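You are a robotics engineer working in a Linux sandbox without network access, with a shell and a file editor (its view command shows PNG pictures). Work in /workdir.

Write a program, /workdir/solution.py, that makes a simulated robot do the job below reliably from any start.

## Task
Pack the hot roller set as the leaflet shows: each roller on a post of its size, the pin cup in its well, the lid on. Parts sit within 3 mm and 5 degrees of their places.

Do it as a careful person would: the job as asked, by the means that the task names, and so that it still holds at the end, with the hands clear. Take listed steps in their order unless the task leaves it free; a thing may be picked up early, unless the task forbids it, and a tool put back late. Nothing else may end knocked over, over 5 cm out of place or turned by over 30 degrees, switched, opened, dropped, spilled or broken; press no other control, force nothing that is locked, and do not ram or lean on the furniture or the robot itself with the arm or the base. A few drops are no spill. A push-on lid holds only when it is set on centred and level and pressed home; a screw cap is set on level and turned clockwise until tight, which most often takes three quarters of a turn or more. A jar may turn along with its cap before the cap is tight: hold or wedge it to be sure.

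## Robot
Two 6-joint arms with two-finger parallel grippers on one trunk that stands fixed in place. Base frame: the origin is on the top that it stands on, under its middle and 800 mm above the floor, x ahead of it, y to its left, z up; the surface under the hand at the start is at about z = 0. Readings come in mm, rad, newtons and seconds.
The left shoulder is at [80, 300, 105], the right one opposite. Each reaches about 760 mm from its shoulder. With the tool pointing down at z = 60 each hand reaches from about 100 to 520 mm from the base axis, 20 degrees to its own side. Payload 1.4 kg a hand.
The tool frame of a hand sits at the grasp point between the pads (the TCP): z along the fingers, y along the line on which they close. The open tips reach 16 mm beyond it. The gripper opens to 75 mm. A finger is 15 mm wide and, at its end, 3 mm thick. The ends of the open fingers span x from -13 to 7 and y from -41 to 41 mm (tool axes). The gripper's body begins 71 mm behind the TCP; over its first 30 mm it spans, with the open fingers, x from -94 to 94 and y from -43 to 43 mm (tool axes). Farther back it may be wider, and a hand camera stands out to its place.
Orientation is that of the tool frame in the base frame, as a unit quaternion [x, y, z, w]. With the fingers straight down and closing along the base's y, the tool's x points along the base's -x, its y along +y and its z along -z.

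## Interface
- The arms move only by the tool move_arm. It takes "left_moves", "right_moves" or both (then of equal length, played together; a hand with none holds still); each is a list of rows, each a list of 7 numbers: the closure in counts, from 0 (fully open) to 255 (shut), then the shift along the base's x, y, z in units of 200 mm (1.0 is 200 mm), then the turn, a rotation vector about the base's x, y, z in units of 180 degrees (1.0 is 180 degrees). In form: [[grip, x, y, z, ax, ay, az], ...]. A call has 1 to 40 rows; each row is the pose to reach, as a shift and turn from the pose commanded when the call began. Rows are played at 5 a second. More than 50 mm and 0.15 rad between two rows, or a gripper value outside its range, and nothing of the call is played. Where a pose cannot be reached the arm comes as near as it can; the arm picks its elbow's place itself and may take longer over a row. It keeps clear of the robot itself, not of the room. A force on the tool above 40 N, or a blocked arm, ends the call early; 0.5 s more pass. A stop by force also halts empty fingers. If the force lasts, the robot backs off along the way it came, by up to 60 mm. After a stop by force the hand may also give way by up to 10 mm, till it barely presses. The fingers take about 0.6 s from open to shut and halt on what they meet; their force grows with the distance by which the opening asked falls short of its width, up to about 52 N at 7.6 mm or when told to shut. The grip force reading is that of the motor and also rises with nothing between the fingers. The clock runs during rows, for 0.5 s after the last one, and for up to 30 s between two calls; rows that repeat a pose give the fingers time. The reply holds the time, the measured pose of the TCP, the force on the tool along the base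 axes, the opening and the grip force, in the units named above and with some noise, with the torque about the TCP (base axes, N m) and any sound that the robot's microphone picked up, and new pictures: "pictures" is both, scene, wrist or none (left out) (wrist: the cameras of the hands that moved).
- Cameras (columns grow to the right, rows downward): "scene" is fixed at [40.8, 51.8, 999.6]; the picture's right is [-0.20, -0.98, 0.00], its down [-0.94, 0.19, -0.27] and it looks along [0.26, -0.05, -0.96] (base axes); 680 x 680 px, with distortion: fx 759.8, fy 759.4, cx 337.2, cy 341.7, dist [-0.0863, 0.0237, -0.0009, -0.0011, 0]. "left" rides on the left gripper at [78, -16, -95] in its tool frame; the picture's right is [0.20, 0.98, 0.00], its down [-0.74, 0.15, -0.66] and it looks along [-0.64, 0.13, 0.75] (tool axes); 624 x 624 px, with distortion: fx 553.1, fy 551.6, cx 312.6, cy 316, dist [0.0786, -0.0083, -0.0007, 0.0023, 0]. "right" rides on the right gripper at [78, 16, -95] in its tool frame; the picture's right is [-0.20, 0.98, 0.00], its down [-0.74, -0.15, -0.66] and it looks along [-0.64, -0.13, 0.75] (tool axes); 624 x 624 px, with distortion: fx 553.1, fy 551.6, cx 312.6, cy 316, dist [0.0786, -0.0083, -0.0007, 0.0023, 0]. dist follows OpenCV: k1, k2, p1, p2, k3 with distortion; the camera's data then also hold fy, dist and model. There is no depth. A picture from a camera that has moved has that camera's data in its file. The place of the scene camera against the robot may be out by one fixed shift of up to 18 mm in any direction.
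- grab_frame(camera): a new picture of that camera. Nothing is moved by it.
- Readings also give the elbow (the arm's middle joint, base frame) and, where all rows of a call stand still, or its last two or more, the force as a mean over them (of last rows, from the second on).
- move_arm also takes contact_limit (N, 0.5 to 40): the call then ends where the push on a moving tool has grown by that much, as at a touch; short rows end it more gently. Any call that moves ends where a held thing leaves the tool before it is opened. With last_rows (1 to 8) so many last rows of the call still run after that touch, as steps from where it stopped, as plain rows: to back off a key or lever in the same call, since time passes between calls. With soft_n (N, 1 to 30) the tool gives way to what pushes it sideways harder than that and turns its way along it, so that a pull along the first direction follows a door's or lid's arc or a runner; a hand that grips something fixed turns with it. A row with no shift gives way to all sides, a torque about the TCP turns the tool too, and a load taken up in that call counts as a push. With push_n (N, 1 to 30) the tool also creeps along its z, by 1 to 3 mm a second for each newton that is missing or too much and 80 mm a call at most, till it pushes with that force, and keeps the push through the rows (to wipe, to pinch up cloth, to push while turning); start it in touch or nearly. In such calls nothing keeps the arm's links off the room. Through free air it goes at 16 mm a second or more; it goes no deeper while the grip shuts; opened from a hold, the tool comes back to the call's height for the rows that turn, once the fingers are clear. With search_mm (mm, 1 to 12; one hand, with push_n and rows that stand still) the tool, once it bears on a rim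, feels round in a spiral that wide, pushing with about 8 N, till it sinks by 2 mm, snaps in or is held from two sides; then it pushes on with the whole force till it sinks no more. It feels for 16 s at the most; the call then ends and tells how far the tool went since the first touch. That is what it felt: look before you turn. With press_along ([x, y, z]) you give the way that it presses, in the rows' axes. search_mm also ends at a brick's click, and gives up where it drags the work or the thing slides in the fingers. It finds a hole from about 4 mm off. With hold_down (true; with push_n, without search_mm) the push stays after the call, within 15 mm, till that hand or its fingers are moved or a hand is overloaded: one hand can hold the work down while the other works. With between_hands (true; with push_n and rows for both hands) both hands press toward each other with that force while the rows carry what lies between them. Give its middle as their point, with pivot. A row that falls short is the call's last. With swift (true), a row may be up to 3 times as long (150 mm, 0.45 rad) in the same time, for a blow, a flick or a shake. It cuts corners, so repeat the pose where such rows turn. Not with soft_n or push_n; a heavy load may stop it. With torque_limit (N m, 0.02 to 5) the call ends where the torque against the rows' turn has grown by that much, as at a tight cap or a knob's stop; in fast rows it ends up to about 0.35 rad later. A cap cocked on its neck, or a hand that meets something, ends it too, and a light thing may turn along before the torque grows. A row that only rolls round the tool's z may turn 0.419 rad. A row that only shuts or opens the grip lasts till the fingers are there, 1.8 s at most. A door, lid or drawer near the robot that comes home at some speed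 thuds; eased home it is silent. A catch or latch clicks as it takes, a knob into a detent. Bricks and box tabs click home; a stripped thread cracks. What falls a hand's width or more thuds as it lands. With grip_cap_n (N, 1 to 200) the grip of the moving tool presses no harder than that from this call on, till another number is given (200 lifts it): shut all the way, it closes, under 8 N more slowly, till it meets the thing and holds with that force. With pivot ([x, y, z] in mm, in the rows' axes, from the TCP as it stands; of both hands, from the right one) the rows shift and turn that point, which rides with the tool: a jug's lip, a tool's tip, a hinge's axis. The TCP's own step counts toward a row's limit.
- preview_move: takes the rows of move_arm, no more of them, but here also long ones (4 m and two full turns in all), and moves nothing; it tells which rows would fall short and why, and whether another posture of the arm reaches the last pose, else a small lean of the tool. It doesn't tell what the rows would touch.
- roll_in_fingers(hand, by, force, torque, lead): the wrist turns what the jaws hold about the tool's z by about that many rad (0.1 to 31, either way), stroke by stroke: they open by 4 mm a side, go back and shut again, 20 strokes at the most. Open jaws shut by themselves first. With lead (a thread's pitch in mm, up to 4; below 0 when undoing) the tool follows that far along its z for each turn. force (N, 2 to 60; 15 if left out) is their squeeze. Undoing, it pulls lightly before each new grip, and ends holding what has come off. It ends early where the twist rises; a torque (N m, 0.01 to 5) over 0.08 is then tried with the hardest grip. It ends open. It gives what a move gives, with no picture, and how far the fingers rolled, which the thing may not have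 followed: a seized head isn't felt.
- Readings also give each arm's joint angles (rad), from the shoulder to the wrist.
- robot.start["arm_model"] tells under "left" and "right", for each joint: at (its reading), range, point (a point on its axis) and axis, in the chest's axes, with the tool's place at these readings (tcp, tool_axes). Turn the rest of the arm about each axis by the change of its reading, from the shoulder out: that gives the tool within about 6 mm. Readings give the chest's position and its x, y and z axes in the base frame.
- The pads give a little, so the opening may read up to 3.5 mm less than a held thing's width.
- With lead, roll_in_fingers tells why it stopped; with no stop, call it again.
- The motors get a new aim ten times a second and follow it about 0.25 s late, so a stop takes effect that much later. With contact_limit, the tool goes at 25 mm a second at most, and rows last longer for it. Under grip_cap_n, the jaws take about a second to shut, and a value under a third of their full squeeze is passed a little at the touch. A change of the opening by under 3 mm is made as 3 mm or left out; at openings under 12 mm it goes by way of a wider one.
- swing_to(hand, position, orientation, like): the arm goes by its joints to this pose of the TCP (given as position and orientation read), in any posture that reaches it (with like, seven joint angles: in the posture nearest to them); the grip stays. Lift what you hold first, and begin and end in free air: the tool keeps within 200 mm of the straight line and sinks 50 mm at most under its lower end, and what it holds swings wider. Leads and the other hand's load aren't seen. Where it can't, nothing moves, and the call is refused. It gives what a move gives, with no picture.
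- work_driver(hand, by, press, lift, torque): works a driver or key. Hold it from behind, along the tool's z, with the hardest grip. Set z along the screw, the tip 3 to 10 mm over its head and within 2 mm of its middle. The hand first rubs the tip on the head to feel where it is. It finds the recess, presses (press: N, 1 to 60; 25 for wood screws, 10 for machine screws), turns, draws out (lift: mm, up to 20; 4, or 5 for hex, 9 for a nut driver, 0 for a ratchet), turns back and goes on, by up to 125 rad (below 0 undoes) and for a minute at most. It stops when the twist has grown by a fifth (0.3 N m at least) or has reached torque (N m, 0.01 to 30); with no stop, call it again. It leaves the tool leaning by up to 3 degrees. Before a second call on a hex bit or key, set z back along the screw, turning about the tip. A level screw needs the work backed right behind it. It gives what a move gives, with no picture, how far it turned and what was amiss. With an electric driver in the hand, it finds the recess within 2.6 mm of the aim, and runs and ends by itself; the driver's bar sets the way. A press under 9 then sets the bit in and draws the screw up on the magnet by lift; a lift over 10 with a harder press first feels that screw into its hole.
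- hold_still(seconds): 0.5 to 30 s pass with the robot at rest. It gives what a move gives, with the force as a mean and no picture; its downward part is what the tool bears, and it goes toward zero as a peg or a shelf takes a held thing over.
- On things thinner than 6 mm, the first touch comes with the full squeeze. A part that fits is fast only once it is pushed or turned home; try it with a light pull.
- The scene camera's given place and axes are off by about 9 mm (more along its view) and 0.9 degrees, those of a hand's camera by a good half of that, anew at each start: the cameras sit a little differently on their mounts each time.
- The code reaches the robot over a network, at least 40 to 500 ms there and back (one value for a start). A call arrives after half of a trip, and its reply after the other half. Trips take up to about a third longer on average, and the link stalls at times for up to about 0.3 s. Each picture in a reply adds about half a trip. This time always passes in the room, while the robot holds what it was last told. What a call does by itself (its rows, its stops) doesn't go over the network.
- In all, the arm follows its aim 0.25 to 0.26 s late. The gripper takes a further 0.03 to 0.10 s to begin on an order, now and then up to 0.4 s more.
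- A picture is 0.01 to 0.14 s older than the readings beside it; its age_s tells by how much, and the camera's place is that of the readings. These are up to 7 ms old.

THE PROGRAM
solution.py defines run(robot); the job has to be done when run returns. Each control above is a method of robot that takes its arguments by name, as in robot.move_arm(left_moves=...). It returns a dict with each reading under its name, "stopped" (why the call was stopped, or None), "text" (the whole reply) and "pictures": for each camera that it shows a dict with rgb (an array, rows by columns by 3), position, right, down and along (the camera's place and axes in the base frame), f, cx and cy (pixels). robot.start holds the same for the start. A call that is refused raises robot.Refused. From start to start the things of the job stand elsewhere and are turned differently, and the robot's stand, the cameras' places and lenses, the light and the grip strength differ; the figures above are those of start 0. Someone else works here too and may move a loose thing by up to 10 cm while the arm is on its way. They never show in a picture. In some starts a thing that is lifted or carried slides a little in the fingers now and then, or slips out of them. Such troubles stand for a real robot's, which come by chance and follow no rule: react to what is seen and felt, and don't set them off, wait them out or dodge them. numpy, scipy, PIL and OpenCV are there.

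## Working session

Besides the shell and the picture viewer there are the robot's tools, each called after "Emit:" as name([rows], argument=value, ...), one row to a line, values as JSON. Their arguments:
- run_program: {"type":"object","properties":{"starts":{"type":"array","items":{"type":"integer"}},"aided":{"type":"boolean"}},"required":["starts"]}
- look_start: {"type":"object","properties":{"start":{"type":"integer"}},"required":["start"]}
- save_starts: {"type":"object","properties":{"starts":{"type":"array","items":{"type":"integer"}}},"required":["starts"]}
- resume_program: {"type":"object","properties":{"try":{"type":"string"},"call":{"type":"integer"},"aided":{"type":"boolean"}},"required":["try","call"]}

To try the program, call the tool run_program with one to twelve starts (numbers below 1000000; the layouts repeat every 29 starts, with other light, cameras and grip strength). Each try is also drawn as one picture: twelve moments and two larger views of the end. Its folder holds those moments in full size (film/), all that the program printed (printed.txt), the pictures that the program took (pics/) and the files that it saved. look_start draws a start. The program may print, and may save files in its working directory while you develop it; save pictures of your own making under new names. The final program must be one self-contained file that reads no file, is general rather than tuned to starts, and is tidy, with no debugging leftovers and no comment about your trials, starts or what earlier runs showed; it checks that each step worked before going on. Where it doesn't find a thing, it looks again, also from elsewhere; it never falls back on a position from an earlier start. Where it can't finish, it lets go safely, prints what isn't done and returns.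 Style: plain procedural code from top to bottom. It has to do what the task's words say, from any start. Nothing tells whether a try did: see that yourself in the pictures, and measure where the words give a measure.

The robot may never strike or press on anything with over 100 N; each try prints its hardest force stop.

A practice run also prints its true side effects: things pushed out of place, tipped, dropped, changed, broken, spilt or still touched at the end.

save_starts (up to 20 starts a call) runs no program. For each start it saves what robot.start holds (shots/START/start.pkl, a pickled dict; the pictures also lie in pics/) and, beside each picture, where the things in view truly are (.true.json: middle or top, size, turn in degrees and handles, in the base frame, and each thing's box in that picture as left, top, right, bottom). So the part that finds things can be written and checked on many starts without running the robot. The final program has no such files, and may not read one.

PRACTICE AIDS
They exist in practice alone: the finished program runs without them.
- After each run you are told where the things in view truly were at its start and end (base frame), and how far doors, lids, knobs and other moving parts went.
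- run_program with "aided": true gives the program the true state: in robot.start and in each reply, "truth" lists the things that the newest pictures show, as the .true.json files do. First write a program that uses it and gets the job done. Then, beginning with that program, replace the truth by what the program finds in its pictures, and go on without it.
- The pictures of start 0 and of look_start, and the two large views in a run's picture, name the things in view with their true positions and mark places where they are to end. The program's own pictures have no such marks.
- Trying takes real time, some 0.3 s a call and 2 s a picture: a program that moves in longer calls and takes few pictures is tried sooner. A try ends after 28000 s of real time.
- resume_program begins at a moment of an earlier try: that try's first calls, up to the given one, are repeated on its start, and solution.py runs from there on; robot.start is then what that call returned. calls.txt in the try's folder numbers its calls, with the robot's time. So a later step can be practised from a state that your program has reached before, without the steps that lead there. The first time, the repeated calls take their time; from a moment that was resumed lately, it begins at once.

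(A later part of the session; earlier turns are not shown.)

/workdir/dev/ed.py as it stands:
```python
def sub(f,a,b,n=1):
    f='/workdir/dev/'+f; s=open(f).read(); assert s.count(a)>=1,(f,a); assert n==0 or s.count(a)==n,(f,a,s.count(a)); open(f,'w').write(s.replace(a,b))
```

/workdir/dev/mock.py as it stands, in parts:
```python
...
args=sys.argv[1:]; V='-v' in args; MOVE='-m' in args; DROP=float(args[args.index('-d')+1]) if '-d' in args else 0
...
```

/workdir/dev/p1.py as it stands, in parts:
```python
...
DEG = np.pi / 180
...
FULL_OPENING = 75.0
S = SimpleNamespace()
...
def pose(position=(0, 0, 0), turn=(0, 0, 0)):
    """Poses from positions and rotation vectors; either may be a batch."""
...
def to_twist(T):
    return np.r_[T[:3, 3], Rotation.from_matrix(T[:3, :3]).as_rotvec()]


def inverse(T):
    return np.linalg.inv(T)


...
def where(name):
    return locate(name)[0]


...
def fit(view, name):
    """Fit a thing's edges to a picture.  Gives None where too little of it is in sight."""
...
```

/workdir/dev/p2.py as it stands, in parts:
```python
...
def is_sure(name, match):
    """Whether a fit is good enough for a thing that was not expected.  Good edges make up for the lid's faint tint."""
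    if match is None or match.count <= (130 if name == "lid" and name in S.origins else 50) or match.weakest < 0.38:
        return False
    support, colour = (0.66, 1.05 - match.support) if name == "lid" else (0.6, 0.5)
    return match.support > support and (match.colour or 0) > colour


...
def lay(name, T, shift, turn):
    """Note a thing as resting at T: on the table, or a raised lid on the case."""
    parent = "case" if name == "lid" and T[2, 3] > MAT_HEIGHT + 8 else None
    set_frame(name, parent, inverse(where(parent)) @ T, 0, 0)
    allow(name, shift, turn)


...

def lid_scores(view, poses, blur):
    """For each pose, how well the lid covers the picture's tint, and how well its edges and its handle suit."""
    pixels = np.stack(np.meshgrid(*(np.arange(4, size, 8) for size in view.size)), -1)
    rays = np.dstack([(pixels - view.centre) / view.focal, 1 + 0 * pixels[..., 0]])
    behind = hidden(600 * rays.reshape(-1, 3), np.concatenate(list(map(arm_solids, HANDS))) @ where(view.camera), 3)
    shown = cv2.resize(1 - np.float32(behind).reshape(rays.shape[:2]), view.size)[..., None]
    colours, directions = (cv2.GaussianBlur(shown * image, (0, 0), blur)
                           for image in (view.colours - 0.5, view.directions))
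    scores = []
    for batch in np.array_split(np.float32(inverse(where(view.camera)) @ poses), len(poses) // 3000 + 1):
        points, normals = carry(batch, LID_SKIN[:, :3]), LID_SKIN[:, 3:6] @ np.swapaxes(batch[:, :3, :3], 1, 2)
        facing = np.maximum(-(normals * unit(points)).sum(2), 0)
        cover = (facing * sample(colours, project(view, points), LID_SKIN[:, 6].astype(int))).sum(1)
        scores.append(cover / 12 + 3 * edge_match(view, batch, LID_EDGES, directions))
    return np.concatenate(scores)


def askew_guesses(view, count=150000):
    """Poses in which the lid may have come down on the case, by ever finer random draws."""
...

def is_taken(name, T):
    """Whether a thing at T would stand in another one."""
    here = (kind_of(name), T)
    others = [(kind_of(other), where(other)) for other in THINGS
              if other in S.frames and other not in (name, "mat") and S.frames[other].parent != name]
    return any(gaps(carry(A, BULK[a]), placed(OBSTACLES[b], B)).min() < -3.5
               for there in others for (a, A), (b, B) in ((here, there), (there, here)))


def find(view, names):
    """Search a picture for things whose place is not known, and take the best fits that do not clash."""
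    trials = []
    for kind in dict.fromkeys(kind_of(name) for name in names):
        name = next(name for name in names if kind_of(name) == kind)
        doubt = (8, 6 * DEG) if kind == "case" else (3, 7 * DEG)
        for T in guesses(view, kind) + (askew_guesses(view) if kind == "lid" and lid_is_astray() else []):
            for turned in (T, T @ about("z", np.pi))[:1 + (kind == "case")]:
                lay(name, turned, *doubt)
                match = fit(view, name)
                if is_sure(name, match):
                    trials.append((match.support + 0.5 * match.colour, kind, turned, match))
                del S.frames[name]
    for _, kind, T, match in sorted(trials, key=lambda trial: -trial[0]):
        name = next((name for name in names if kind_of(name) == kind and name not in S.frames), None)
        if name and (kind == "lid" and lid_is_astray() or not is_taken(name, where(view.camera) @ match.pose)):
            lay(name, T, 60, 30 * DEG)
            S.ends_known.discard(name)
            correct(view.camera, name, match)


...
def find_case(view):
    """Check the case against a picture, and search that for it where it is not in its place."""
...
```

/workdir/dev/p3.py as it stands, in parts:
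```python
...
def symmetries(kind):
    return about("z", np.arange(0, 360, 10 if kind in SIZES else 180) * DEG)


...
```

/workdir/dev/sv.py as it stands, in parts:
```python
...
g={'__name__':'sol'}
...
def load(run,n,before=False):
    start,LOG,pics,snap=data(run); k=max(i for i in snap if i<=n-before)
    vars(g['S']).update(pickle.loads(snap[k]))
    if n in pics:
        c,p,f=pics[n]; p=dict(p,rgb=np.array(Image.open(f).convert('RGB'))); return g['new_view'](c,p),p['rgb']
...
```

View /workdir/runs/051_start132/film.png

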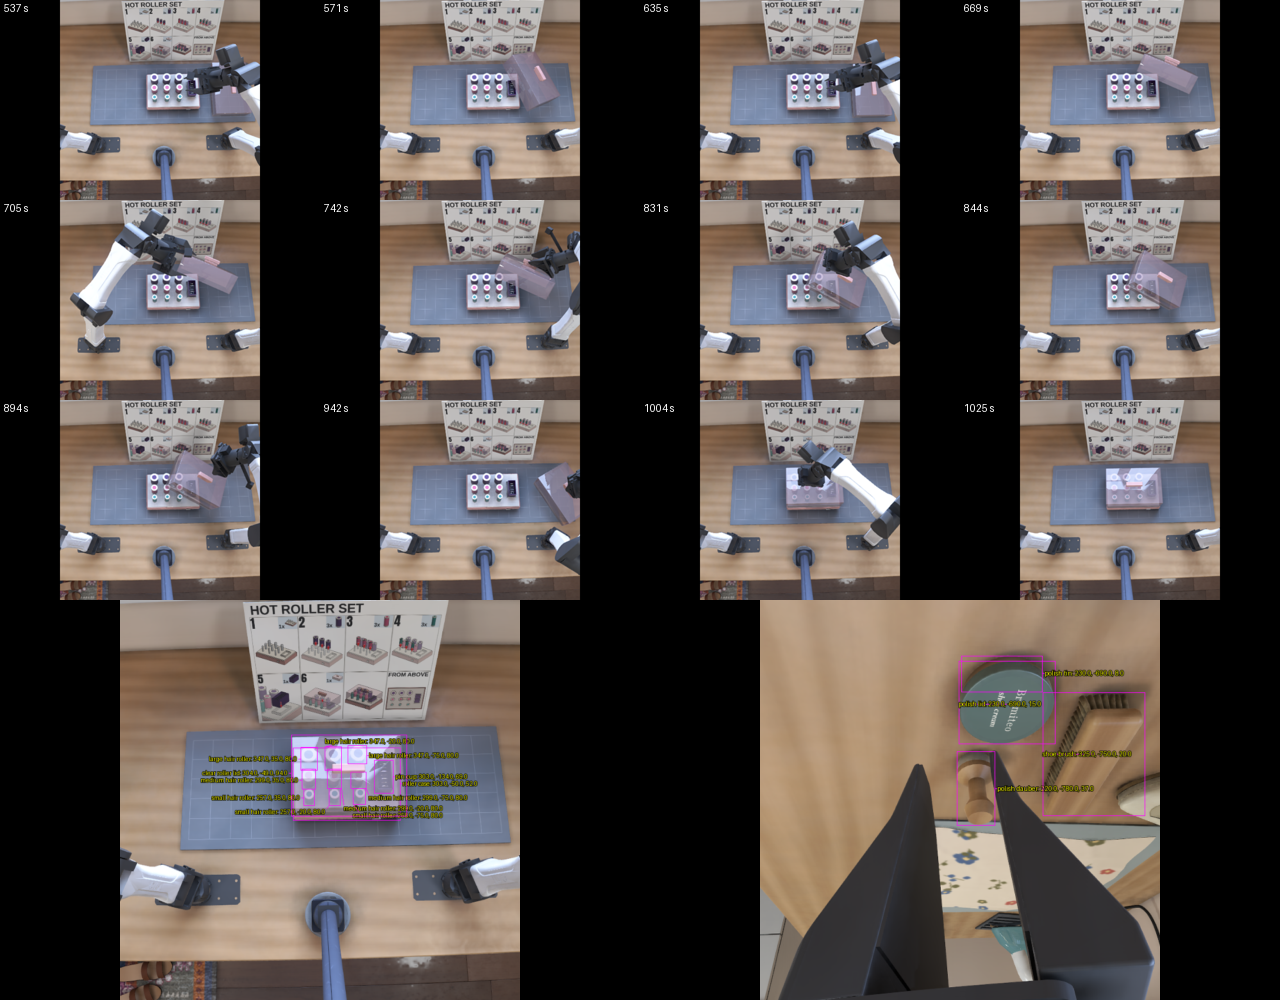

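```bash
cd /workdir/runs; cat 047_start145/printed.txt | head -20; cat > /tmp/q.py <<'E'
import pickle,numpy as np
np.set_printoptions(precision=3,suppress=True,linewidth=200)
s,L=pickle.load(open('/workdir/runs/051_start132/log.pkl','rb'))
for i in (89,90,91):
    k,a,r=L[i]; print(i+1,k,{x:v for x,v in a.items() if 'moves' not in x}); m=np.array(a['right_moves']); m[:,1:4]*=200; m[:,4:]*=180; print(m[:8].round(1)); print(r['text'][:900])
E
python3 /tmp/q.py; grep -h "left the tool\|left the fingers" */printed.txt | sort | uniq -c | sort -rn | head -30
```

```text
Setback: the case is not where it was
Setback: the case is not where it was
Setback: stopped in row 17 (right hand): the held thing left the tool; the commanded pose is now the measured one
Setback: the lid is not where it was
Setback: the lid is not to be found
Setback: the lid is not to be found
Setback: the lid is not to be found
Setback: the lid is not to be found
Setback: the lid is not to be found
Setback: the lid is not to be found
Setback: the lid is not to be found
Setback: the lid is not where it was
Setback: the lid is not to be found
Setback: the lid is not to be found
Setback: the lid is not to be found
Setback: the lid is not to be found
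Setback: the lid is not to be found
Setback: the lid is not to be found
Setback: neither hand can get at what is due: medium
Setback: neither hand can get at what is due: medium
90 move_arm {'grip_cap_n': 45}
[[255.    0.9   0.4   2.5   0.2  -0.4   0.1]
 [255.    0.9   0.4   2.5   0.2  -0.4   0.1]
 [255.    0.9   0.4   2.5   0.2  -0.4   0.1]
 [255.    0.9   0.4   2.5   0.2  -0.4   0.1]
 [255.    0.9   0.4   2.5   0.2  -0.4   0.1]
 [255.    0.9   0.4   2.5   0.2  -0.4   0.1]
 [255.    0.9   0.4   2.5   0.2  -0.4   0.1]]
time_s: 940.0
left_position: [166.1, 606.8, 187.6]
left_orientation: [-0.565, 0.808, 0.103, 0.131]
left_force: [-0.4, 0.0, -0.2]
left_mean force: [0.0, -0.04, -0.48]
left_ft_torque: [-0.04, 0.02, -0.04]
left_gripper_width: 74.6
left_finger_force: 0.1
left_joint angles: [-1.229, 0.086, 0.0, 1.482, 1.241, 1.587, -0.01]
left_elbow: [74.0, 339.9, 367.9]
right_position: [280.5, -382.3, 112.0]
right_orientation: [-0.224, 0.921, 0.081, 0.309]
right_force: [1.0, -0.6, 0.7]
right_mean force: [0.85, -0.59, 0.04]
right_ft_torque: [0.04, 0.12, -0.03]
right_gripper_width: 17.8
right_finger_force: 42.8
right_joint angles: [-0.611, -0.377, 0.0, 2.225, 0.963, 0.997, -0.991]
right_elbow: [-2.9, -255.8, 351.2]
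right joints allow a turn about the tool's z of: [3.316, -1.047]
chest position: [0.0, -0.0, 104.9]
chest axes: [[1.0, 0.0, 0.0], [0.0, 1.0, 0.0], [0.0, 0.0, 1.0]]
91 move_arm {}
[[255.    0.3   0.   11.4  -0.5  -0.7   0. ]
 [255.    0.2   0.1  17.7  -0.5  -0.7   0. ]
 [255.    0.5   0.   19.1   0.5   0.4  -0.3]
 [255.    0.9   0.9  25.4   0.5   0.4  -0.1]
 [255.    0.9   0.9  25.4   0.5   0.4  -0.1]
 [255.   -0.    0.5  25.3   0.1  -0.   -0. ]]
time_s: 941.7
left_position: [166.1, 606.8, 187.6]
left_orientation: [-0.565, 0.808, 0.103, 0.131]
left_force: [-0.1, 0.6, 0.5]
left_ft_torque: [-0.02, 0.01, 0.0]
left_gripper_width: 74.6
left_finger_force: 0.0
left_joint angles: [-1.229, 0.086, 0.0, 1.482, 1.241, 1.587, -0.01]
left_elbow: [74.0, 339.9, 367.9]
right_position: [277.8, -380.3, 130.9]
right_orientation: [-0.22, 0.923, 0.09, 0.303]
right_force: [-0.2, 0.5, -3.5]
right_ft_torque: [0.0, -0.04, 0.02]
right_gripper_width: 17.8
right_finger_force: 43.2
right_joint angles: [-0.611, -0.368, 0.0, 2.14, 1.063, 0.998, -0.988]
right_elbow: [-0.8, -257.1, 350.8]
right joints allow a turn about the tool's z of: [3.316, -1.047]
chest position: [0.0, -0.0, 104.9]
chest axes: [[1.0, 0.0, 0.0], [0.0, 1.0, 0.0], [0.0, 0.0, 1.0]]
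92 move_arm {}
[[255.   -1.6   0.9  13.5   1.    1.3  -0.3]
 [255.   -1.2   1.9  31.4   1.    1.3  -0.1]
 [255.   -1.3   1.9  49.4   1.    1.3  -0.1]
 [255.   -1.8   1.   66.9   0.6   1.5  -0.2]
 [255.   -1.8   1.   84.8   0.6   1.5  -0.3]
 [255.   -7.7   5.1  96.5  -1.3  -1.2  -0.3]
 [255.   -5.3   3.6 100.9  -0.5  -0.1  -0.2]
 [255.    9.1  15.3 102.7  -0.8  -0.7   3.5]]
time_s: 943.2
left_position: [166.1, 606.8, 187.6]
left_orientation: [-0.565, 0.808, 0.103, 0.131]
left_force: [0.1, 0.2, -0.2]
left_ft_torque: [0.0, 0.0, -0.01]
left_gripper_width: 74.6
left_finger_force: 0.1
left_joint angles: [-1.229, 0.086, 0.0, 1.482, 1.241, 1.587, -0.01]
left_elbow: [74.0, 339.9, 367.9]
right_position: [279.7, -380.3, 218.0]
right_orientation: [-0.22, 0.923, 0.087, 0.304]
right_force: [0.4, -0.5, -0.8]
right_ft_torque: [-0.01, -0.04, 0.01]
right_gripper_width: 0.0
right_finger_force: 38.6
right_joint angles: [-0.606, -0.302, 0.0, 1.745, 1.382, 1.002, -0.981]
right_elbow: [11.8, -267.2, 356.9]
right joints allow a turn about the tool's z of: [3.316, -1.047]
chest position: [0.0, -0.0, 104.9]
chest axes: [[1.0, 0.0, 0.0], [0.0, 1.0, 0.0], [0.0, 0.0, 1.0]]
stopped in row 5 (right hand): the held thing left the tool; the commanded pose is now the measured one
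      7 Setback: the lid has left the fingers
      5 Setback: the medium roller 1 has left the fingers
      3 Setback: the medium roller 3 has left the fingers
      2 Setback: the small roller 2 has left the fingers
      2 Setback: the small roller 1 has left the fingers
      2 Setback: the large roller 1 has left the fingers
      1 Setback: the large roller 3 has left the fingers
      1 Setback: the large roller 2 has left the fingers
      1 Setback: stopped in row 5 (right hand): the held thing left the tool; the commanded pose is now the measured one
      1 Setback: stopped in row 3 (right hand): the held thing left the tool; the commanded pose is now the measured one
      1 Setback: stopped in row 28 (right hand): the held thing left the tool; the commanded pose is now the measured one
      1 Setback: stopped in row 17 (right hand): the held thing left the tool; the commanded pose is now the measured one
      1 Setback: stopped in row 15 (left hand): the held thing left the tool; the commanded pose is now the measured one
```

```bash
cd /workdir/dev; export OMP_NUM_THREADS=1 OPENBLAS_NUM_THREADS=1; cat > k6.py <<'E'
from sv import *
import time
G=g['SimpleNamespace'](**g); S=G.S; DEG=G.DEG; pose=G.pose
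np.set_printoptions(precision=1,suppress=True,linewidth=200)
run=sys.argv[1]; load(run,int(sys.argv[2])); TRUE=G.where('lid'); print('ref',G.to_twist(TRUE)*[1,1,1,57.3,57.3,57.3])
for n in map(int,sys.argv[3:]):
  for rep in range(3):
    v,rgb=load(run,n,True); S.rng=np.random.default_rng(rep); S.frames.pop('lid',None); G.find_case(v)
    t=time.time()
    for T in G.askew_guesses(v)+[TRUE]:
        G.lay('lid',T,3,7*DEG); m=G.fit(v,'lid')
        d=min((G.to_twist(G.inverse(TRUE@s)@T)*[1,1,1,57.3,57.3,57.3] for s in G.symmetries('lid')),key=np.linalg.norm)
        print(n,d,G.lid_scores(v,T[None],2),m and (m.count,round(m.support,2),round(m.weakest,2),round(float(m.colour),2)),G.is_sure('lid',m),round(time.time()-t)); del S.frames['lid']
E
python3 k6.py 051_start132 63 56 59 61
```

```text
ref [ 325.1 -141.1   61.6   20.4  -14.9   67.5]
56 [-26.7 -16.6 -20.6  -1.5   9.4  -6.2] [1.3] (257, np.float64(0.54), np.float64(0.51), 0.41) False 4
56 [ 0.  0.  0. -0.  0. -0.] [1.2] (279, np.float64(0.75), np.float64(0.72), 0.39) True 4
56 [-21.2 -12.6 -17.2  -0.7   7.   -4.3] [1.3] (262, np.float64(0.54), np.float64(0.52), 0.4) False 4
56 [ 0.  0.  0. -0.  0. -0.] [1.2] (279, np.float64(0.75), np.float64(0.72), 0.39) True 4
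56 [-25.5 -15.3 -19.6  -1.1   9.   -6. ] [1.3] (258, np.float64(0.53), np.float64(0.5), 0.41) False 4
56 [ 0.  0.  0. -0.  0. -0.] [1.2] (279, np.float64(0.75), np.float64(0.72), 0.39) True 4
59 [ -7.  -11.5  -6.8  -3.9   2.2  -0.4] [1.4] (175, np.float64(0.51), np.float64(0.43), 0.65) False 4
59 [ 0.  0.  0. -0.  0. -0.] [1.2] (176, np.float64(0.64), np.float64(0.53), 0.63) False 5
59 [ -6.8 -11.6  -6.7  -4.2   3.8  -1. ] [1.3] (174, np.float64(0.51), np.float64(0.43), 0.65) False 4
59 [ 0.  0.  0. -0.  0. -0.] [1.2] (176, np.float64(0.64), np.float64(0.53), 0.63) False 5
59 [ -6.4 -11.9  -7.   -4.    1.6  -0.2] [1.4] (174, np.float64(0.52), np.float64(0.43), 0.65) False 4
59 [ 0.  0.  0. -0.  0. -0.] [1.2] (176, np.float64(0.64), np.float64(0.53), 0.63) False 4
61 [-1.7 -0.7 -4.7  1.7  1.1 -0.9] [1.3] (153, np.float64(0.79), np.float64(0.78), 0.53) True 5
61 [ 0.  0.  0. -0.  0. -0.] [1.1] (153, np.float64(0.78), np.float64(0.75), 0.53) True 5
61 [-2.6 -1.5 -5.9  1.5  1.7 -1.3] [1.3] (153, np.float64(0.79), np.float64(0.78), 0.53) True 8
61 [ 0.  0.  0. -0.  0. -0.] [1.1] (153, np.float64(0.78), np.float64(0.75), 0.53) True 9
61 [-2.2 -1.8 -6.1  1.4  1.3 -1.1] [1.3] (153, np.float64(0.78), np.float64(0.76), 0.53) True 6
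61 [ 0.  0.  0. -0.  0. -0.] [1.1] (153, np.float64(0.78), np.float64(0.75), 0.53) True 6
```

```bash
cd /workdir/runs; for r in 049_start127 050_start132 051_start132; do echo $r; grep -n "DROP\|stock\|find \|follow lid" $r/trace.txt | cut -d: -f2- | cut -c1-130; done | head -120
```

```text
049_start127
[2] stock right camera missing  True packed 10
[4] follow lid True ld:109/.84/.82/.6 None [ 318.  -413.3    4.8   -0.2   -0.     0.3]
[9] DROP lid [  18.5 -173.2  129.2   -2.1   -3.1   33.1]
[16] find scene camera ld[327,-306,43]
[16] stock scene camera missing  True packed 10
[19] stock left camera missing  True packed 10
[23] follow lid True ld:116/.64/.59/.9 case [  10.9 -155.8   42.4   29.8    9.7   32.8]
[29] follow lid False ld:109/.45/.41/1.0 right [ 58.1  20.8  83.2 -34.7 -11.7  -0.6]
[31] follow lid False ld:96/.38/.34/.9 right [ 58.1  20.8  83.2 -34.7 -11.7  -0.6]
[38] stock right camera missing  True packed 10
[40] follow lid True ld:108/.82/.77/.6 None [ 317.4 -416.2    5.    -0.1    0.     2.1]
[53] DROP lid [  28.3 -107.4  117.3   -0.7    2.7   57.6]
[60] find scene camera ld[350,-217,61]
[60] stock scene camera missing  True packed 10
[63] stock left camera missing  True packed 10
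[68] follow lid True ld:101/.83/.77/.7 case [ 31.4 -73.   59.5  27.1  -2.4  57.1]
[73] follow lid True ld:72/.71/.62/.7 right [ 27.4  -0.1 101.1 -15.5  -0.1   0.2]
[76] follow lid True ld:70/.83/.79/.7 right [ 27.    0.5 101.2 -15.3  -0.4   0.4]
[83] stock right camera missing  True packed 10
[85] follow lid True ld:110/.83/.81/.8 None [ 317.6 -415.8    5.     0.    -0.     2.1]
[92] DROP lid [ 10.3 -47.7 141.7  -3.7  -9.7  75.7]
[100] find scene camera ld[315,-205,50]
[100] stock scene camera missing  True packed 10
[103] stock left camera missing  True packed 10
[108] follow lid True ld:95/.73/.67/.9 case [ -1.8 -58.7  54.8  12.9 -23.4  70.2]
[113] follow lid True ld:69/.58/.51/.8 right [ 26.4  -0.1  97.  -15.4  -0.   -0.1]
[116] follow lid True ld:68/.82/.77/.7 right [ 26.2  -0.1  97.3 -15.2  -0.    0. ]
[123] stock right camera missing  True packed 10
[125] follow lid True ld:107/.84/.81/.5 None [ 316.7 -414.6    5.     0.    -0.     2.4]
[132] follow lid True ld:80/.81/.79/.8 right [ 61.5   0.6  83.3 -35.5  -0.4  -0.3]
[134] follow lid True ld:80/.82/.79/.8 right [ 61.6   0.7  83.2 -35.6  -0.5  -0.4]
[136] follow lid True ld:79/.81/.76/.8 right [ 61.6   0.7  83.1 -35.7  -0.5  -0.4]
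[151] follow lid True ld:103/.84/.80/.9 case [ 0.3  1.5 35.2 -0.2  0.1 90. ]
050_start132
[2] stock right camera missing  True packed 10
[4] follow lid True ld:120/.76/.73/.3 None [ 295.6 -316.8    5.1   -0.     0.1    0. ]
[10] DROP lid [  16.6 -197.2  126.4   -0.8    1.7   28.2]
[17] find scene camera ld[326,-209,46]
[17] stock scene camera missing  True packed 10
[21] stock left camera missing  True packed 10
[25] follow lid True ld:116/.58/.54/.5 case [  28.1 -156.6   42.3   -8.9   41.8 -151.9]
[30] follow lid True None right [ 34.1   1.1  97.2 -19.6  -0.8  -0.4]
[32] follow lid True ld:100/.27/.23/.8 right [ 34.    0.9  97.4 -19.6  -0.8  -0.4]
[39] stock right camera missing  True packed 10
[41] follow lid True ld:117/.84/.81/.4 None [ 294.4 -316.     5.     0.1    0.   179.9]
[46] DROP lid [  18.9 -132.2  125.6   -5.5   -2.1 -128. ]
[53] find scene camera ld[333,-179,82]LYING
[53] stock scene camera missing  True packed 10
[56] stock left camera missing  True packed 10
[58] stock left camera missing  True packed 10
[62] stock left camera missing  True packed 10
[64] stock left camera missing  True packed 10
[68] stock left camera missing  True packed 10
[70] stock left camera missing  True packed 10
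[74] stock left camera missing  True packed 10
[76] stock left camera missing  True packed 10
[80] stock left camera missing  True packed 10
[82] stock left camera missing  True packed 10
[86] stock left camera missing  True packed 10
[88] stock left camera missing  True packed 10
[92] stock left camera missing  True packed 10
[94] stock left camera missing  True packed 10
[98] stock left camera missing  True packed 10
[100] stock left camera missing  True packed 10
051_start132
[2] stock left camera missing  True packed 10
[6] follow lid True ld:115/.52/.49/.3 case [  36.6 -135.5   70.8  -37.6   59.9 -103.5]
[6] stock right camera missing  True packed 10
[14] stock right camera missing  True packed 10
[16] follow lid True ld:98/.75/.44/.3 case [  28.7 -131.3   61.3  -31.1   50.  -108.1]
[16] stock right camera missing  True packed 10
[30] follow lid True ld:60/.82/.68/.2 right [-75.9  -3.3  84.5  41.3   1.7   0. ]
[33] follow lid True ld:55/.79/.75/.4 right [-76.1  -3.3  85.   41.3   1.7   0.1]
[40] stock right camera missing  True packed 10
[42] follow lid True ld:113/.81/.80/.3 None [ 278.9 -381.     4.8    0.2   -0.1 -150.2]
[48] DROP lid [  24.5  -78.   139.1    6.    -0.7 -101.8]
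[56] stock scene camera missing ld True packed 10
[59] stock left camera missing ld True packed 10
[61] find left camera ld[325,-141,62]
[61] stock left camera missing  True packed 10
[63] stock left camera missing  True packed 10
[68] follow lid True ld:107/.67/.62/.5 case [ 25.7 -89.7  56.4  20.5 -15.3  67.1]
[74] follow lid True ld:54/.32/.29/.7 right [ 26.3  -0.2  97.3 -14.9  -0.   -0.3]
[77] follow lid True ld:69/.40/.28/1.0 right [ 26.5  -0.4  96.9 -14.9   0.   -0.4]
[84] stock right camera missing  True packed 10
[86] follow lid True ld:116/.81/.77/.3 None [ 278.2 -380.1    4.9   -0.2   -0.2   30.2]
[96] find scene camera ld[274,-375,5]
[96] stock scene camera missing  True packed 10
[99] stock right camera missing  True packed 10
[101] follow lid True ld:118/.81/.77/.3 None [ 274.2 -373.7    4.9    0.1   -0.2   30.9]
[108] follow lid True ld:73/.78/.72/.6 right [ 34.3  -0.3  94.8 -20.1  -0.    0.2]
[110] follow lid True ld:94/.49/.26/.8 right [ 34.2  -0.3  95.  -20.   -0.1   0.2]
[112] follow lid True ld:74/.70/.62/.5 right [ 34.1  -0.5  95.2 -19.9  -0.    0.1]
[127] follow lid True ld:118/.74/.63/.5 case [ 0.7  1.  35.2 -0.1 -0.  89.9]
```

```bash
cd /workdir/dev; export OMP_NUM_THREADS=1 OPENBLAS_NUM_THREADS=1; cat > k7.py <<'E'
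from sv import *
import time,inspect
G=g['SimpleNamespace'](**g); S=G.S; DEG=G.DEG; pose=G.pose
np.set_printoptions(precision=0,suppress=True,linewidth=200)
SRC=open('p2.py').read(); SRC=SRC[SRC.index('def lid_scores'):SRC.index('def is_taken')]
VAR={'now':SRC,
 'fade':SRC.replace('cover / 12 + 3 *','cover * min(blur, 8) / 96 + 3 *'),
 'half':SRC.replace('cover / 12 + 3 *','cover / 24 + 3 *'),
 'fade2':SRC.replace('cover / 12 + 3 *','cover * blur / 168 + 3 *')}
CASES=[('049_start127',23,(16,19)),('049_start127',68,(60,63)),('049_start127',108,(100,103)),('050_start132',25,(17,21)),('050_start132',80,(53,56,58)),('051_start132',68,(56,59,61,63)),('051_start132',16,(14,))]
for name in sys.argv[1:]:
  exec(VAR[name],g); out=[]
  for run,ref,ns in CASES:
    load(run,ref); TRUE=G.where('lid')
    for n in ns:
        v,rgb=load(run,n,True); S.frames.pop('lid',None); G.find_case(v); r=''
        for rep in range(2):
          for T in g['askew_guesses'](v):
            G.lay('lid',T,3,7*DEG); m=G.fit(v,'lid'); P=G.where(v.camera)@m.pose if m else T
            d=min(np.linalg.norm(G.to_twist(G.inverse(TRUE@s)@P)*[1,1,1,100,100,100]) for s in G.symmetries('lid'))
            r+=f"{d:.0f}{'+' if G.is_sure('lid',m) else '-'} "; del S.frames['lid']
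        out.append(f'{v.camera[0]}{n}: {r}')
  print(name,'|'.join(out),flush=True)
E
timeout 570 python3 k7.py now fade half fade2
```

```text
now s16: 4+ 3+ |l19: 4+ 4+ |s60: 8+ 9+ |l63: 1+ 1+ |s100: 9+ 9+ |l103: 59- 59- |s17: 42+ 42+ |l21: 3+ 3+ |s53: 12+ 11+ |l56: 8- 8- |l58: 3+ 2+ |s56: 173- 36- |l59: 15- 23- |l61: 1+ 1+ |l63: 2+ 2+ |r14: 5+ 5+ 
fade s16: 5+ 5+ |l19: 4+ 4+ |s60: 9+ 11+ |l63: 1+ 1+ |s100: 8+ 10+ |l103: 66- 67- |s17: 42+ 42+ |l21: 3+ 2+ |s53: 11+ 13+ |l56: 8- 8- |l58: 2+ 3+ |s56: 173- 15+ |l59: 26- 26- |l61: 2+ 2+ |l63: 2+ 2+ |r14: 5+ 5+ 
half s16: 6+ 4+ |l19: 4+ 4+ |s60: 10+ 9+ |l63: 1+ 1+ |s100: 8+ 9+ |l103: 1+ 1+ |s17: 42+ 42+ |l21: 3+ 3+ |s53: 127- 10+ |l56: 8- 8- |l58: 2+ 2+ |s56: 18+ 37- |l59: 22- 23- |l61: 2+ 2+ |l63: 2+ 2+ |r14: 5+ 5+ 
```

```bash
cd /workdir/dev; export OMP_NUM_THREADS=1 OPENBLAS_NUM_THREADS=1; cat p1.py p2.py p3.py > final_c14.py; awk 'length>120{print FILENAME": "FNR": "length}' p1.py p2.py p3.py; python3 - <<'E'
import ast,re,collections
src=open('/workdir/dev/final_c14.py').read(); t=ast.parse(src)
top=[n.name for n in t.body if isinstance(n,(ast.FunctionDef,ast.ClassDef))]
for n in t.body:
    if isinstance(n,ast.Assign):
        top+=[x.id for tg in n.targets for x in ast.walk(tg) if isinstance(x,ast.Name)]
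loads=collections.Counter(x.id for x in ast.walk(t) if isinstance(x,ast.Name) and isinstance(x.ctx,ast.Load))
print('unused top',[n for n in top if not loads[n]])
for f in ast.walk(t):
    if isinstance(f,ast.FunctionDef):
        st={x.id for x in ast.walk(f) if isinstance(x,ast.Name) and isinstance(x.ctx,ast.Store)}|{a.arg for a in f.args.args}
        ld={x.id for x in ast.walk(f) if isinstance(x,ast.Name) and isinstance(x.ctx,ast.Load)}
        if st-ld-{'_'}: print(f.name,'unused',st-ld-{'_'})
import builtins
allst={x.id for x in ast.walk(t) if isinstance(x,ast.Name) and isinstance(x.ctx,ast.Store)}|{a.arg for a in ast.walk(t) if isinstance(a,ast.arg)}|{n.name for n in ast.walk(t) if isinstance(n,ast.FunctionDef)}|set(top)|set(dir(builtins))|{'np','cv2','SimpleNamespace','ConvexHull','Rotation','trouble'}
print('undefined',set(loads)-allst)
print(re.findall(r'(?i)open\(|trial\b|start \d|debug',src))
E
diff <(cat final_c12.py) final_c14.py | grep -c '^[<>]'; timeout 500 python3 mock.py 0 3 10 26 27 32 2>&1 | tail -30
```

```text
unused top ['run']
undefined set()
['trial', 'trial']
127
0 OK drops 0 hits 0 [] | The set is packed.; calls 219 pics 58 packed 11 setbacks 0; 
3 OK drops 0 hits 0 [] | The set is packed.; calls 225 pics 61 packed 11 setbacks 0; 
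10 OK drops 0 hits 0 [] | The set is packed.; calls 216 pics 60 packed 11 setbacks 0; 
26 OK drops 0 hits 0 [] | The set is packed.; calls 215 pics 59 packed 11 setbacks 0; 
27 OK drops 0 hits 0 [] | The set is packed.; calls 235 pics 66 packed 11 setbacks 0; 
32 OK drops 0 hits 0 [] | The set is packed.; calls 237 pics 63 packed 11 setbacks 0; 
```

```bash
cd /workdir/dev; diff final_c12.py <(cat p1.py p2.py p3.py)
```

```text
254c254
<     S.focus, S.origins, S.ends_known = TABLE_MIDDLE, {}, set()
---
>     S.focus, S.origins, S.ends_known, S.lid_pressed = TABLE_MIDDLE, {}, set(), False
685a686,691
> LID_CORNERS = np.array([(x, y, 0) for x in (1, -1) for y in (1, -1)]) * (*LID_HALF, 0)
> LID_EDGES = np.vstack(box_edges((0, 0, LID_HEIGHT / 2), (*LID_HALF, LID_HEIGHT / 2), 40)
>                       + rim(0, HANDLE_TOP, HANDLE_HALF, 10))
> LID_SKIN = np.float32(np.vstack([
>     patch([(x, y, LID_HEIGHT) for x in range(-100, 101, 40) for y in range(-60, 61, 40)], UP, TINTED),
>     *walls(LID_HALF, [20, 60], 41, TINTED), *walls(HANDLE_HALF, [99], 20, SALMON)]))
700c706
<     if match is None or match.count <= 50 or match.weakest < 0.38:
---
>     if match is None or match.count <= (130 if name == "lid" and name in S.origins else 50) or match.weakest < 0.38:
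721c727,729
<     set_frame(name, None, T, 0, 0)
---
>     """Note a thing as resting at T: on the table, or a raised lid on the case."""
>     parent = "case" if name == "lid" and T[2, 3] > MAT_HEIGHT + 8 else None
>     set_frame(name, parent, inverse(where(parent)) @ T, 0, 0)
840a849,895
> def lid_is_astray():
>     """Whether the lid has been in a hand, and may now lie anyhow on the case."""
>     return "lid" in S.origins and "lid" not in S.frames
> 
> 
> def lid_is_on_case():
>     return "lid" in S.frames and S.frames["lid"].parent == "case"
> 
> 
> def lid_scores(view, poses, blur):
>     """For each pose, how well the lid covers the picture's tint, and how well its edges and its handle suit."""
>     pixels = np.stack(np.meshgrid(*(np.arange(4, size, 8) for size in view.size)), -1)
>     rays = np.dstack([(pixels - view.centre) / view.focal, 1 + 0 * pixels[..., 0]])
>     behind = hidden(600 * rays.reshape(-1, 3), np.concatenate(list(map(arm_solids, HANDS))) @ where(view.camera), 3)
>     shown = cv2.resize(1 - np.float32(behind).reshape(rays.shape[:2]), view.size)[..., None]
>     colours, directions = (cv2.GaussianBlur(shown * image, (0, 0), blur)
>                            for image in (view.colours - 0.5, view.directions))
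>     scores = []
>     for batch in np.array_split(np.float32(inverse(where(view.camera)) @ poses), len(poses) // 3000 + 1):
>         points, normals = carry(batch, LID_SKIN[:, :3]), LID_SKIN[:, 3:6] @ np.swapaxes(batch[:, :3, :3], 1, 2)
>         facing = np.maximum(-(normals * unit(points)).sum(2), 0)
>         cover = (facing * sample(colours, project(view, points), LID_SKIN[:, 6].astype(int))).sum(1)
>         scores.append(cover / 12 + 3 * edge_match(view, batch, LID_EDGES, directions))
>     return np.concatenate(scores)
> 
> 
> def askew_guesses(view, count=150000):
>     """Poses in which the lid may have come down on the case, by ever finer random draws."""
>     spots = table_spots(8) + (0, 0, 90)
>     spots = spots[np.linalg.norm((spots - where("case")[:3, 3])[:, :2], axis=1) < 270]
>     pixels = project(view, carry(inverse(where(view.camera)), spots))
>     spots = spots[sample(cv2.GaussianBlur(view.colours, (0, 0), 12), pixels, TINTED) > 0.6]
>     if not len(spots):
>         return []
>     side, tilt, yaw, lift = S.rng.uniform((0, 0, 0, -110), (2 * np.pi, 1, np.pi, 110), (count, 4)).T
>     middle = pose(UP * LID_HEIGHT / 2)
>     poses = pose(S.rng.choice(spots, count)) @ about("z", side) @ about("x", tilt) @ about("z", yaw) @ inverse(middle)
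>     poses[:, 2, 3] += MAT_HEIGHT + np.maximum(lift, 0) * (1 - tilt) - carry(poses, LID_CORNERS)[..., 2].min(1)
>     for blur, keep in ((14, 1000), (11, 500), (8, 250), (6, 120), (4, 60), (3, 30), (2, 10)):
>         poses = poses[carry(poses, LID_CORNERS)[..., 2].min(1) > MAT_HEIGHT - 12]
>         best = poses[np.argsort(-lid_scores(view, poses, blur))[:keep]]
>         parents = np.repeat(best, 20000 // keep, 0)
>         steps = blur * np.repeat([0.5, 0.28 * DEG], 3) * S.rng.normal(size=(len(parents), 6))
>         poses = np.vstack([best, parents @ middle @ from_twist(steps) @ inverse(middle)])
>     return [best[0]]
> 
> 
856c911
<         for T in guesses(view, kind):
---
>         for T in guesses(view, kind) + (askew_guesses(view) if kind == "lid" and lid_is_astray() else []):
865c920
<         if name and not is_taken(name, where(view.camera) @ match.pose):
---
>         if name and (kind == "lid" and lid_is_astray() or not is_taken(name, where(view.camera) @ match.pose)):
889c944
<     if name not in S.frames or S.frames[name].parent != "case":
---
>     if name not in S.frames or S.frames[name].parent != "case" or (name == "lid" and not S.lid_pressed):
936c991
<     astray, covered = {}, "lid" in S.frames and S.frames["lid"].parent == "case"
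---
>     astray, covered = {}, lid_is_astray() or lid_is_on_case()
1188,1190c1243,1246
<     """A height above everything on the table."""
<     tops = [where(name)[2, 3] + (HANDLE_TOP if name == "lid" else ROLLER_HEIGHT) for name in at_rest()]
<     return max([MAT_HEIGHT + HANDLE_TOP, *tops]) + 16
---
>     """A height above everything on the table.  A lid that is astray may lie on top of the rollers."""
>     tops = [carry(where(name), BULK[kind_of(name)])[:, 2].max() + (HANDLE_TOP - LID_HEIGHT) * (name == "lid")
>             for name in at_rest() if name != "mat"]
>     return max([MAT_HEIGHT + HANDLE_TOP + (PLATE_TOP + ROLLER_HEIGHT) * lid_is_astray(), *tops]) + 16
1375,1377c1431,1435
< def holds(kind):
<     """The ways to hold a thing: tool poses in its frame, from all pitches, and how much less safe each way is."""
<     pitch = np.arange(-35, 36, 5) * DEG
---
> def holds(kind, lifted=False):
>     """The ways to hold a thing: tool poses in its frame, from all pitches, and how much less safe each way is.
> 
>     The lid's handle can be taken askew; once lifted, it lies square between the pads.
>     """
1379c1437,1439
<         return [(tool_pose((0, 0, 100.5), 0, pitch), 0)]
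---
>         tools = tool_pose((0, 0, 0), 0, np.arange(-40, 41, 5) * DEG)
>         return [(pose((0, 0, 100.5 + abs(roll) / 6), (0 if lifted else roll * DEG, 0, 0)) @ tools, drawback)
>                 for roll, drawback in ((0, 0), (12, 13), (-12, 13), (24, 26), (-24, 26), (36, 60), (-36, 60))]
1381c1441
<         return [(tool_pose((along, 0, 33), turn * DEG, pitch), drawback)
---
>         return [(tool_pose((along, 0, 33), turn * DEG, np.arange(-35, 36, 5) * DEG), drawback)
1393c1453
<     fair = (tools[..., 2, 2] < -0.3) & (np.abs(tools[..., 2, 1]) < 0.25)
---
>     fair = (tools[..., 2, 2] < -0.3) & (np.abs(tools[..., 2, 1]) < (0.8 if name == "lid" else 0.25))
1414c1474
< def access(name, places, gap, rise):
---
> def access(name, places, gap, rise, lifted=True):
1419c1479
<                            for tools, drawback in holds(kind_of(name))], 2)
---
>                            for tools, drawback in holds(kind_of(name), lifted)], 2)
1430c1490,1491
<     merit[(room < 12) | (np.abs(beyond_mat(spots)) < half)] = -np.inf
---
>     on_edge = (beyond_mat(spots) > -min(half, 60)) & (beyond_mat(spots) < half)
>     merit[(room < 12) | on_edge] = -np.inf
1446c1507
<         taking = access(name, [where(name)], gap, APPROACH)[:, 0] + penalty
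---
>         taking = access(name, [where(name)], gap, APPROACH, lifted=False)[:, 0] + penalty
1472c1533
<     arm.opening = min(width + 2 * job.gap, FULL_OPENING)
---
>     arm.opening = min(width + 2 * job.gap + 60 * max(abs(planned[2, 1]) - 0.1, 0) * (kind == "lid"), FULL_OPENING)
1494c1555
<     arm.attempts = 0
---
>     arm.attempts, S.lid_pressed = 0, False
1497a1559,1560
>     if kind == "lid":
>         in_hand = pose(turn=np.cross(in_hand[:3, 1], (0, np.sign(in_hand[1, 1]), 0))) @ in_hand
1611a1675
>         S.lid_pressed = True
1623a1688,1694
> def survey():
>     """Take stock by the scene camera, with both arms out of its way."""
>     for hand in HANDS:
>         park(hand)
>     take_stock(look("scene"))
> 
> 
1630a1702,1703
>     if lid_is_astray():
>         survey()
1632,1634c1705
<         for hand in HANDS:
<             park(hand)
<         take_stock(look("scene"))
---
>         survey()
1674c1745
<         look_down(where("case")[:3, 3])
---
>         look_down(where("lid" if lid_is_on_case() else "case")[:3, 3])
1691a1763,1765
>     if job.name == "lid" and lid_is_on_case() and job.stop_at is None:
>         # A lid that has come down badly goes back to the table, so that what is under it can be checked.
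>         job.stop_at = S.origins["lid"]
1694a1769
>         look_in_hand(job.name)
```

```bash
cd /workdir/dev; export OMP_NUM_THREADS=1 OPENBLAS_NUM_THREADS=1
python3 - <<'E'
from ed import sub
sub('p2.py','    trials = []\n','    fits = []\n')
sub('p2.py','trials.append(','fits.append(')
sub('p2.py','sorted(trials, key=lambda trial: -trial[0])','sorted(fits, key=lambda item: -item[0])')
sub('p3.py','''    arm.opening = min(width + 2 * job.gap + 60 * max(abs(planned[2, 1]) - 0.1, 0) * (kind == "lid"), FULL_OPENING)
''','''    slant = max(abs(planned[2, 1]) - 0.1, 0) if kind == "lid" else 0
    arm.opening = min(width + 2 * job.gap + 60 * slant, FULL_OPENING)
''')
sub('p3.py','''    if kind == "lid":
        in_hand = pose(''','''    if kind == "lid":
        # The pads turn the handle square to themselves.
        in_hand = pose(''')
E
cat p1.py p2.py p3.py > final_c14.py; for k in 1 2 3; do cp p$k.py old/p${k}_c14.py; done
timeout 200 python3 mock.py 2 4 2>&1 | tail -3; cp final_c14.py ../solution.py; python3 -c "import ast;ast.parse(open('/workdir/solution.py').read())"; grep -c hook ../solution.py; cmp final_c14.py ../solution.py
```

```text
2 OK drops 0 hits 0 [] | The set is packed.; calls 223 pics 60 packed 11 setbacks 0; 
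4 OK drops 0 hits 0 [] | The set is packed.; calls 223 pics 60 packed 11 setbacks 0; 
0
```

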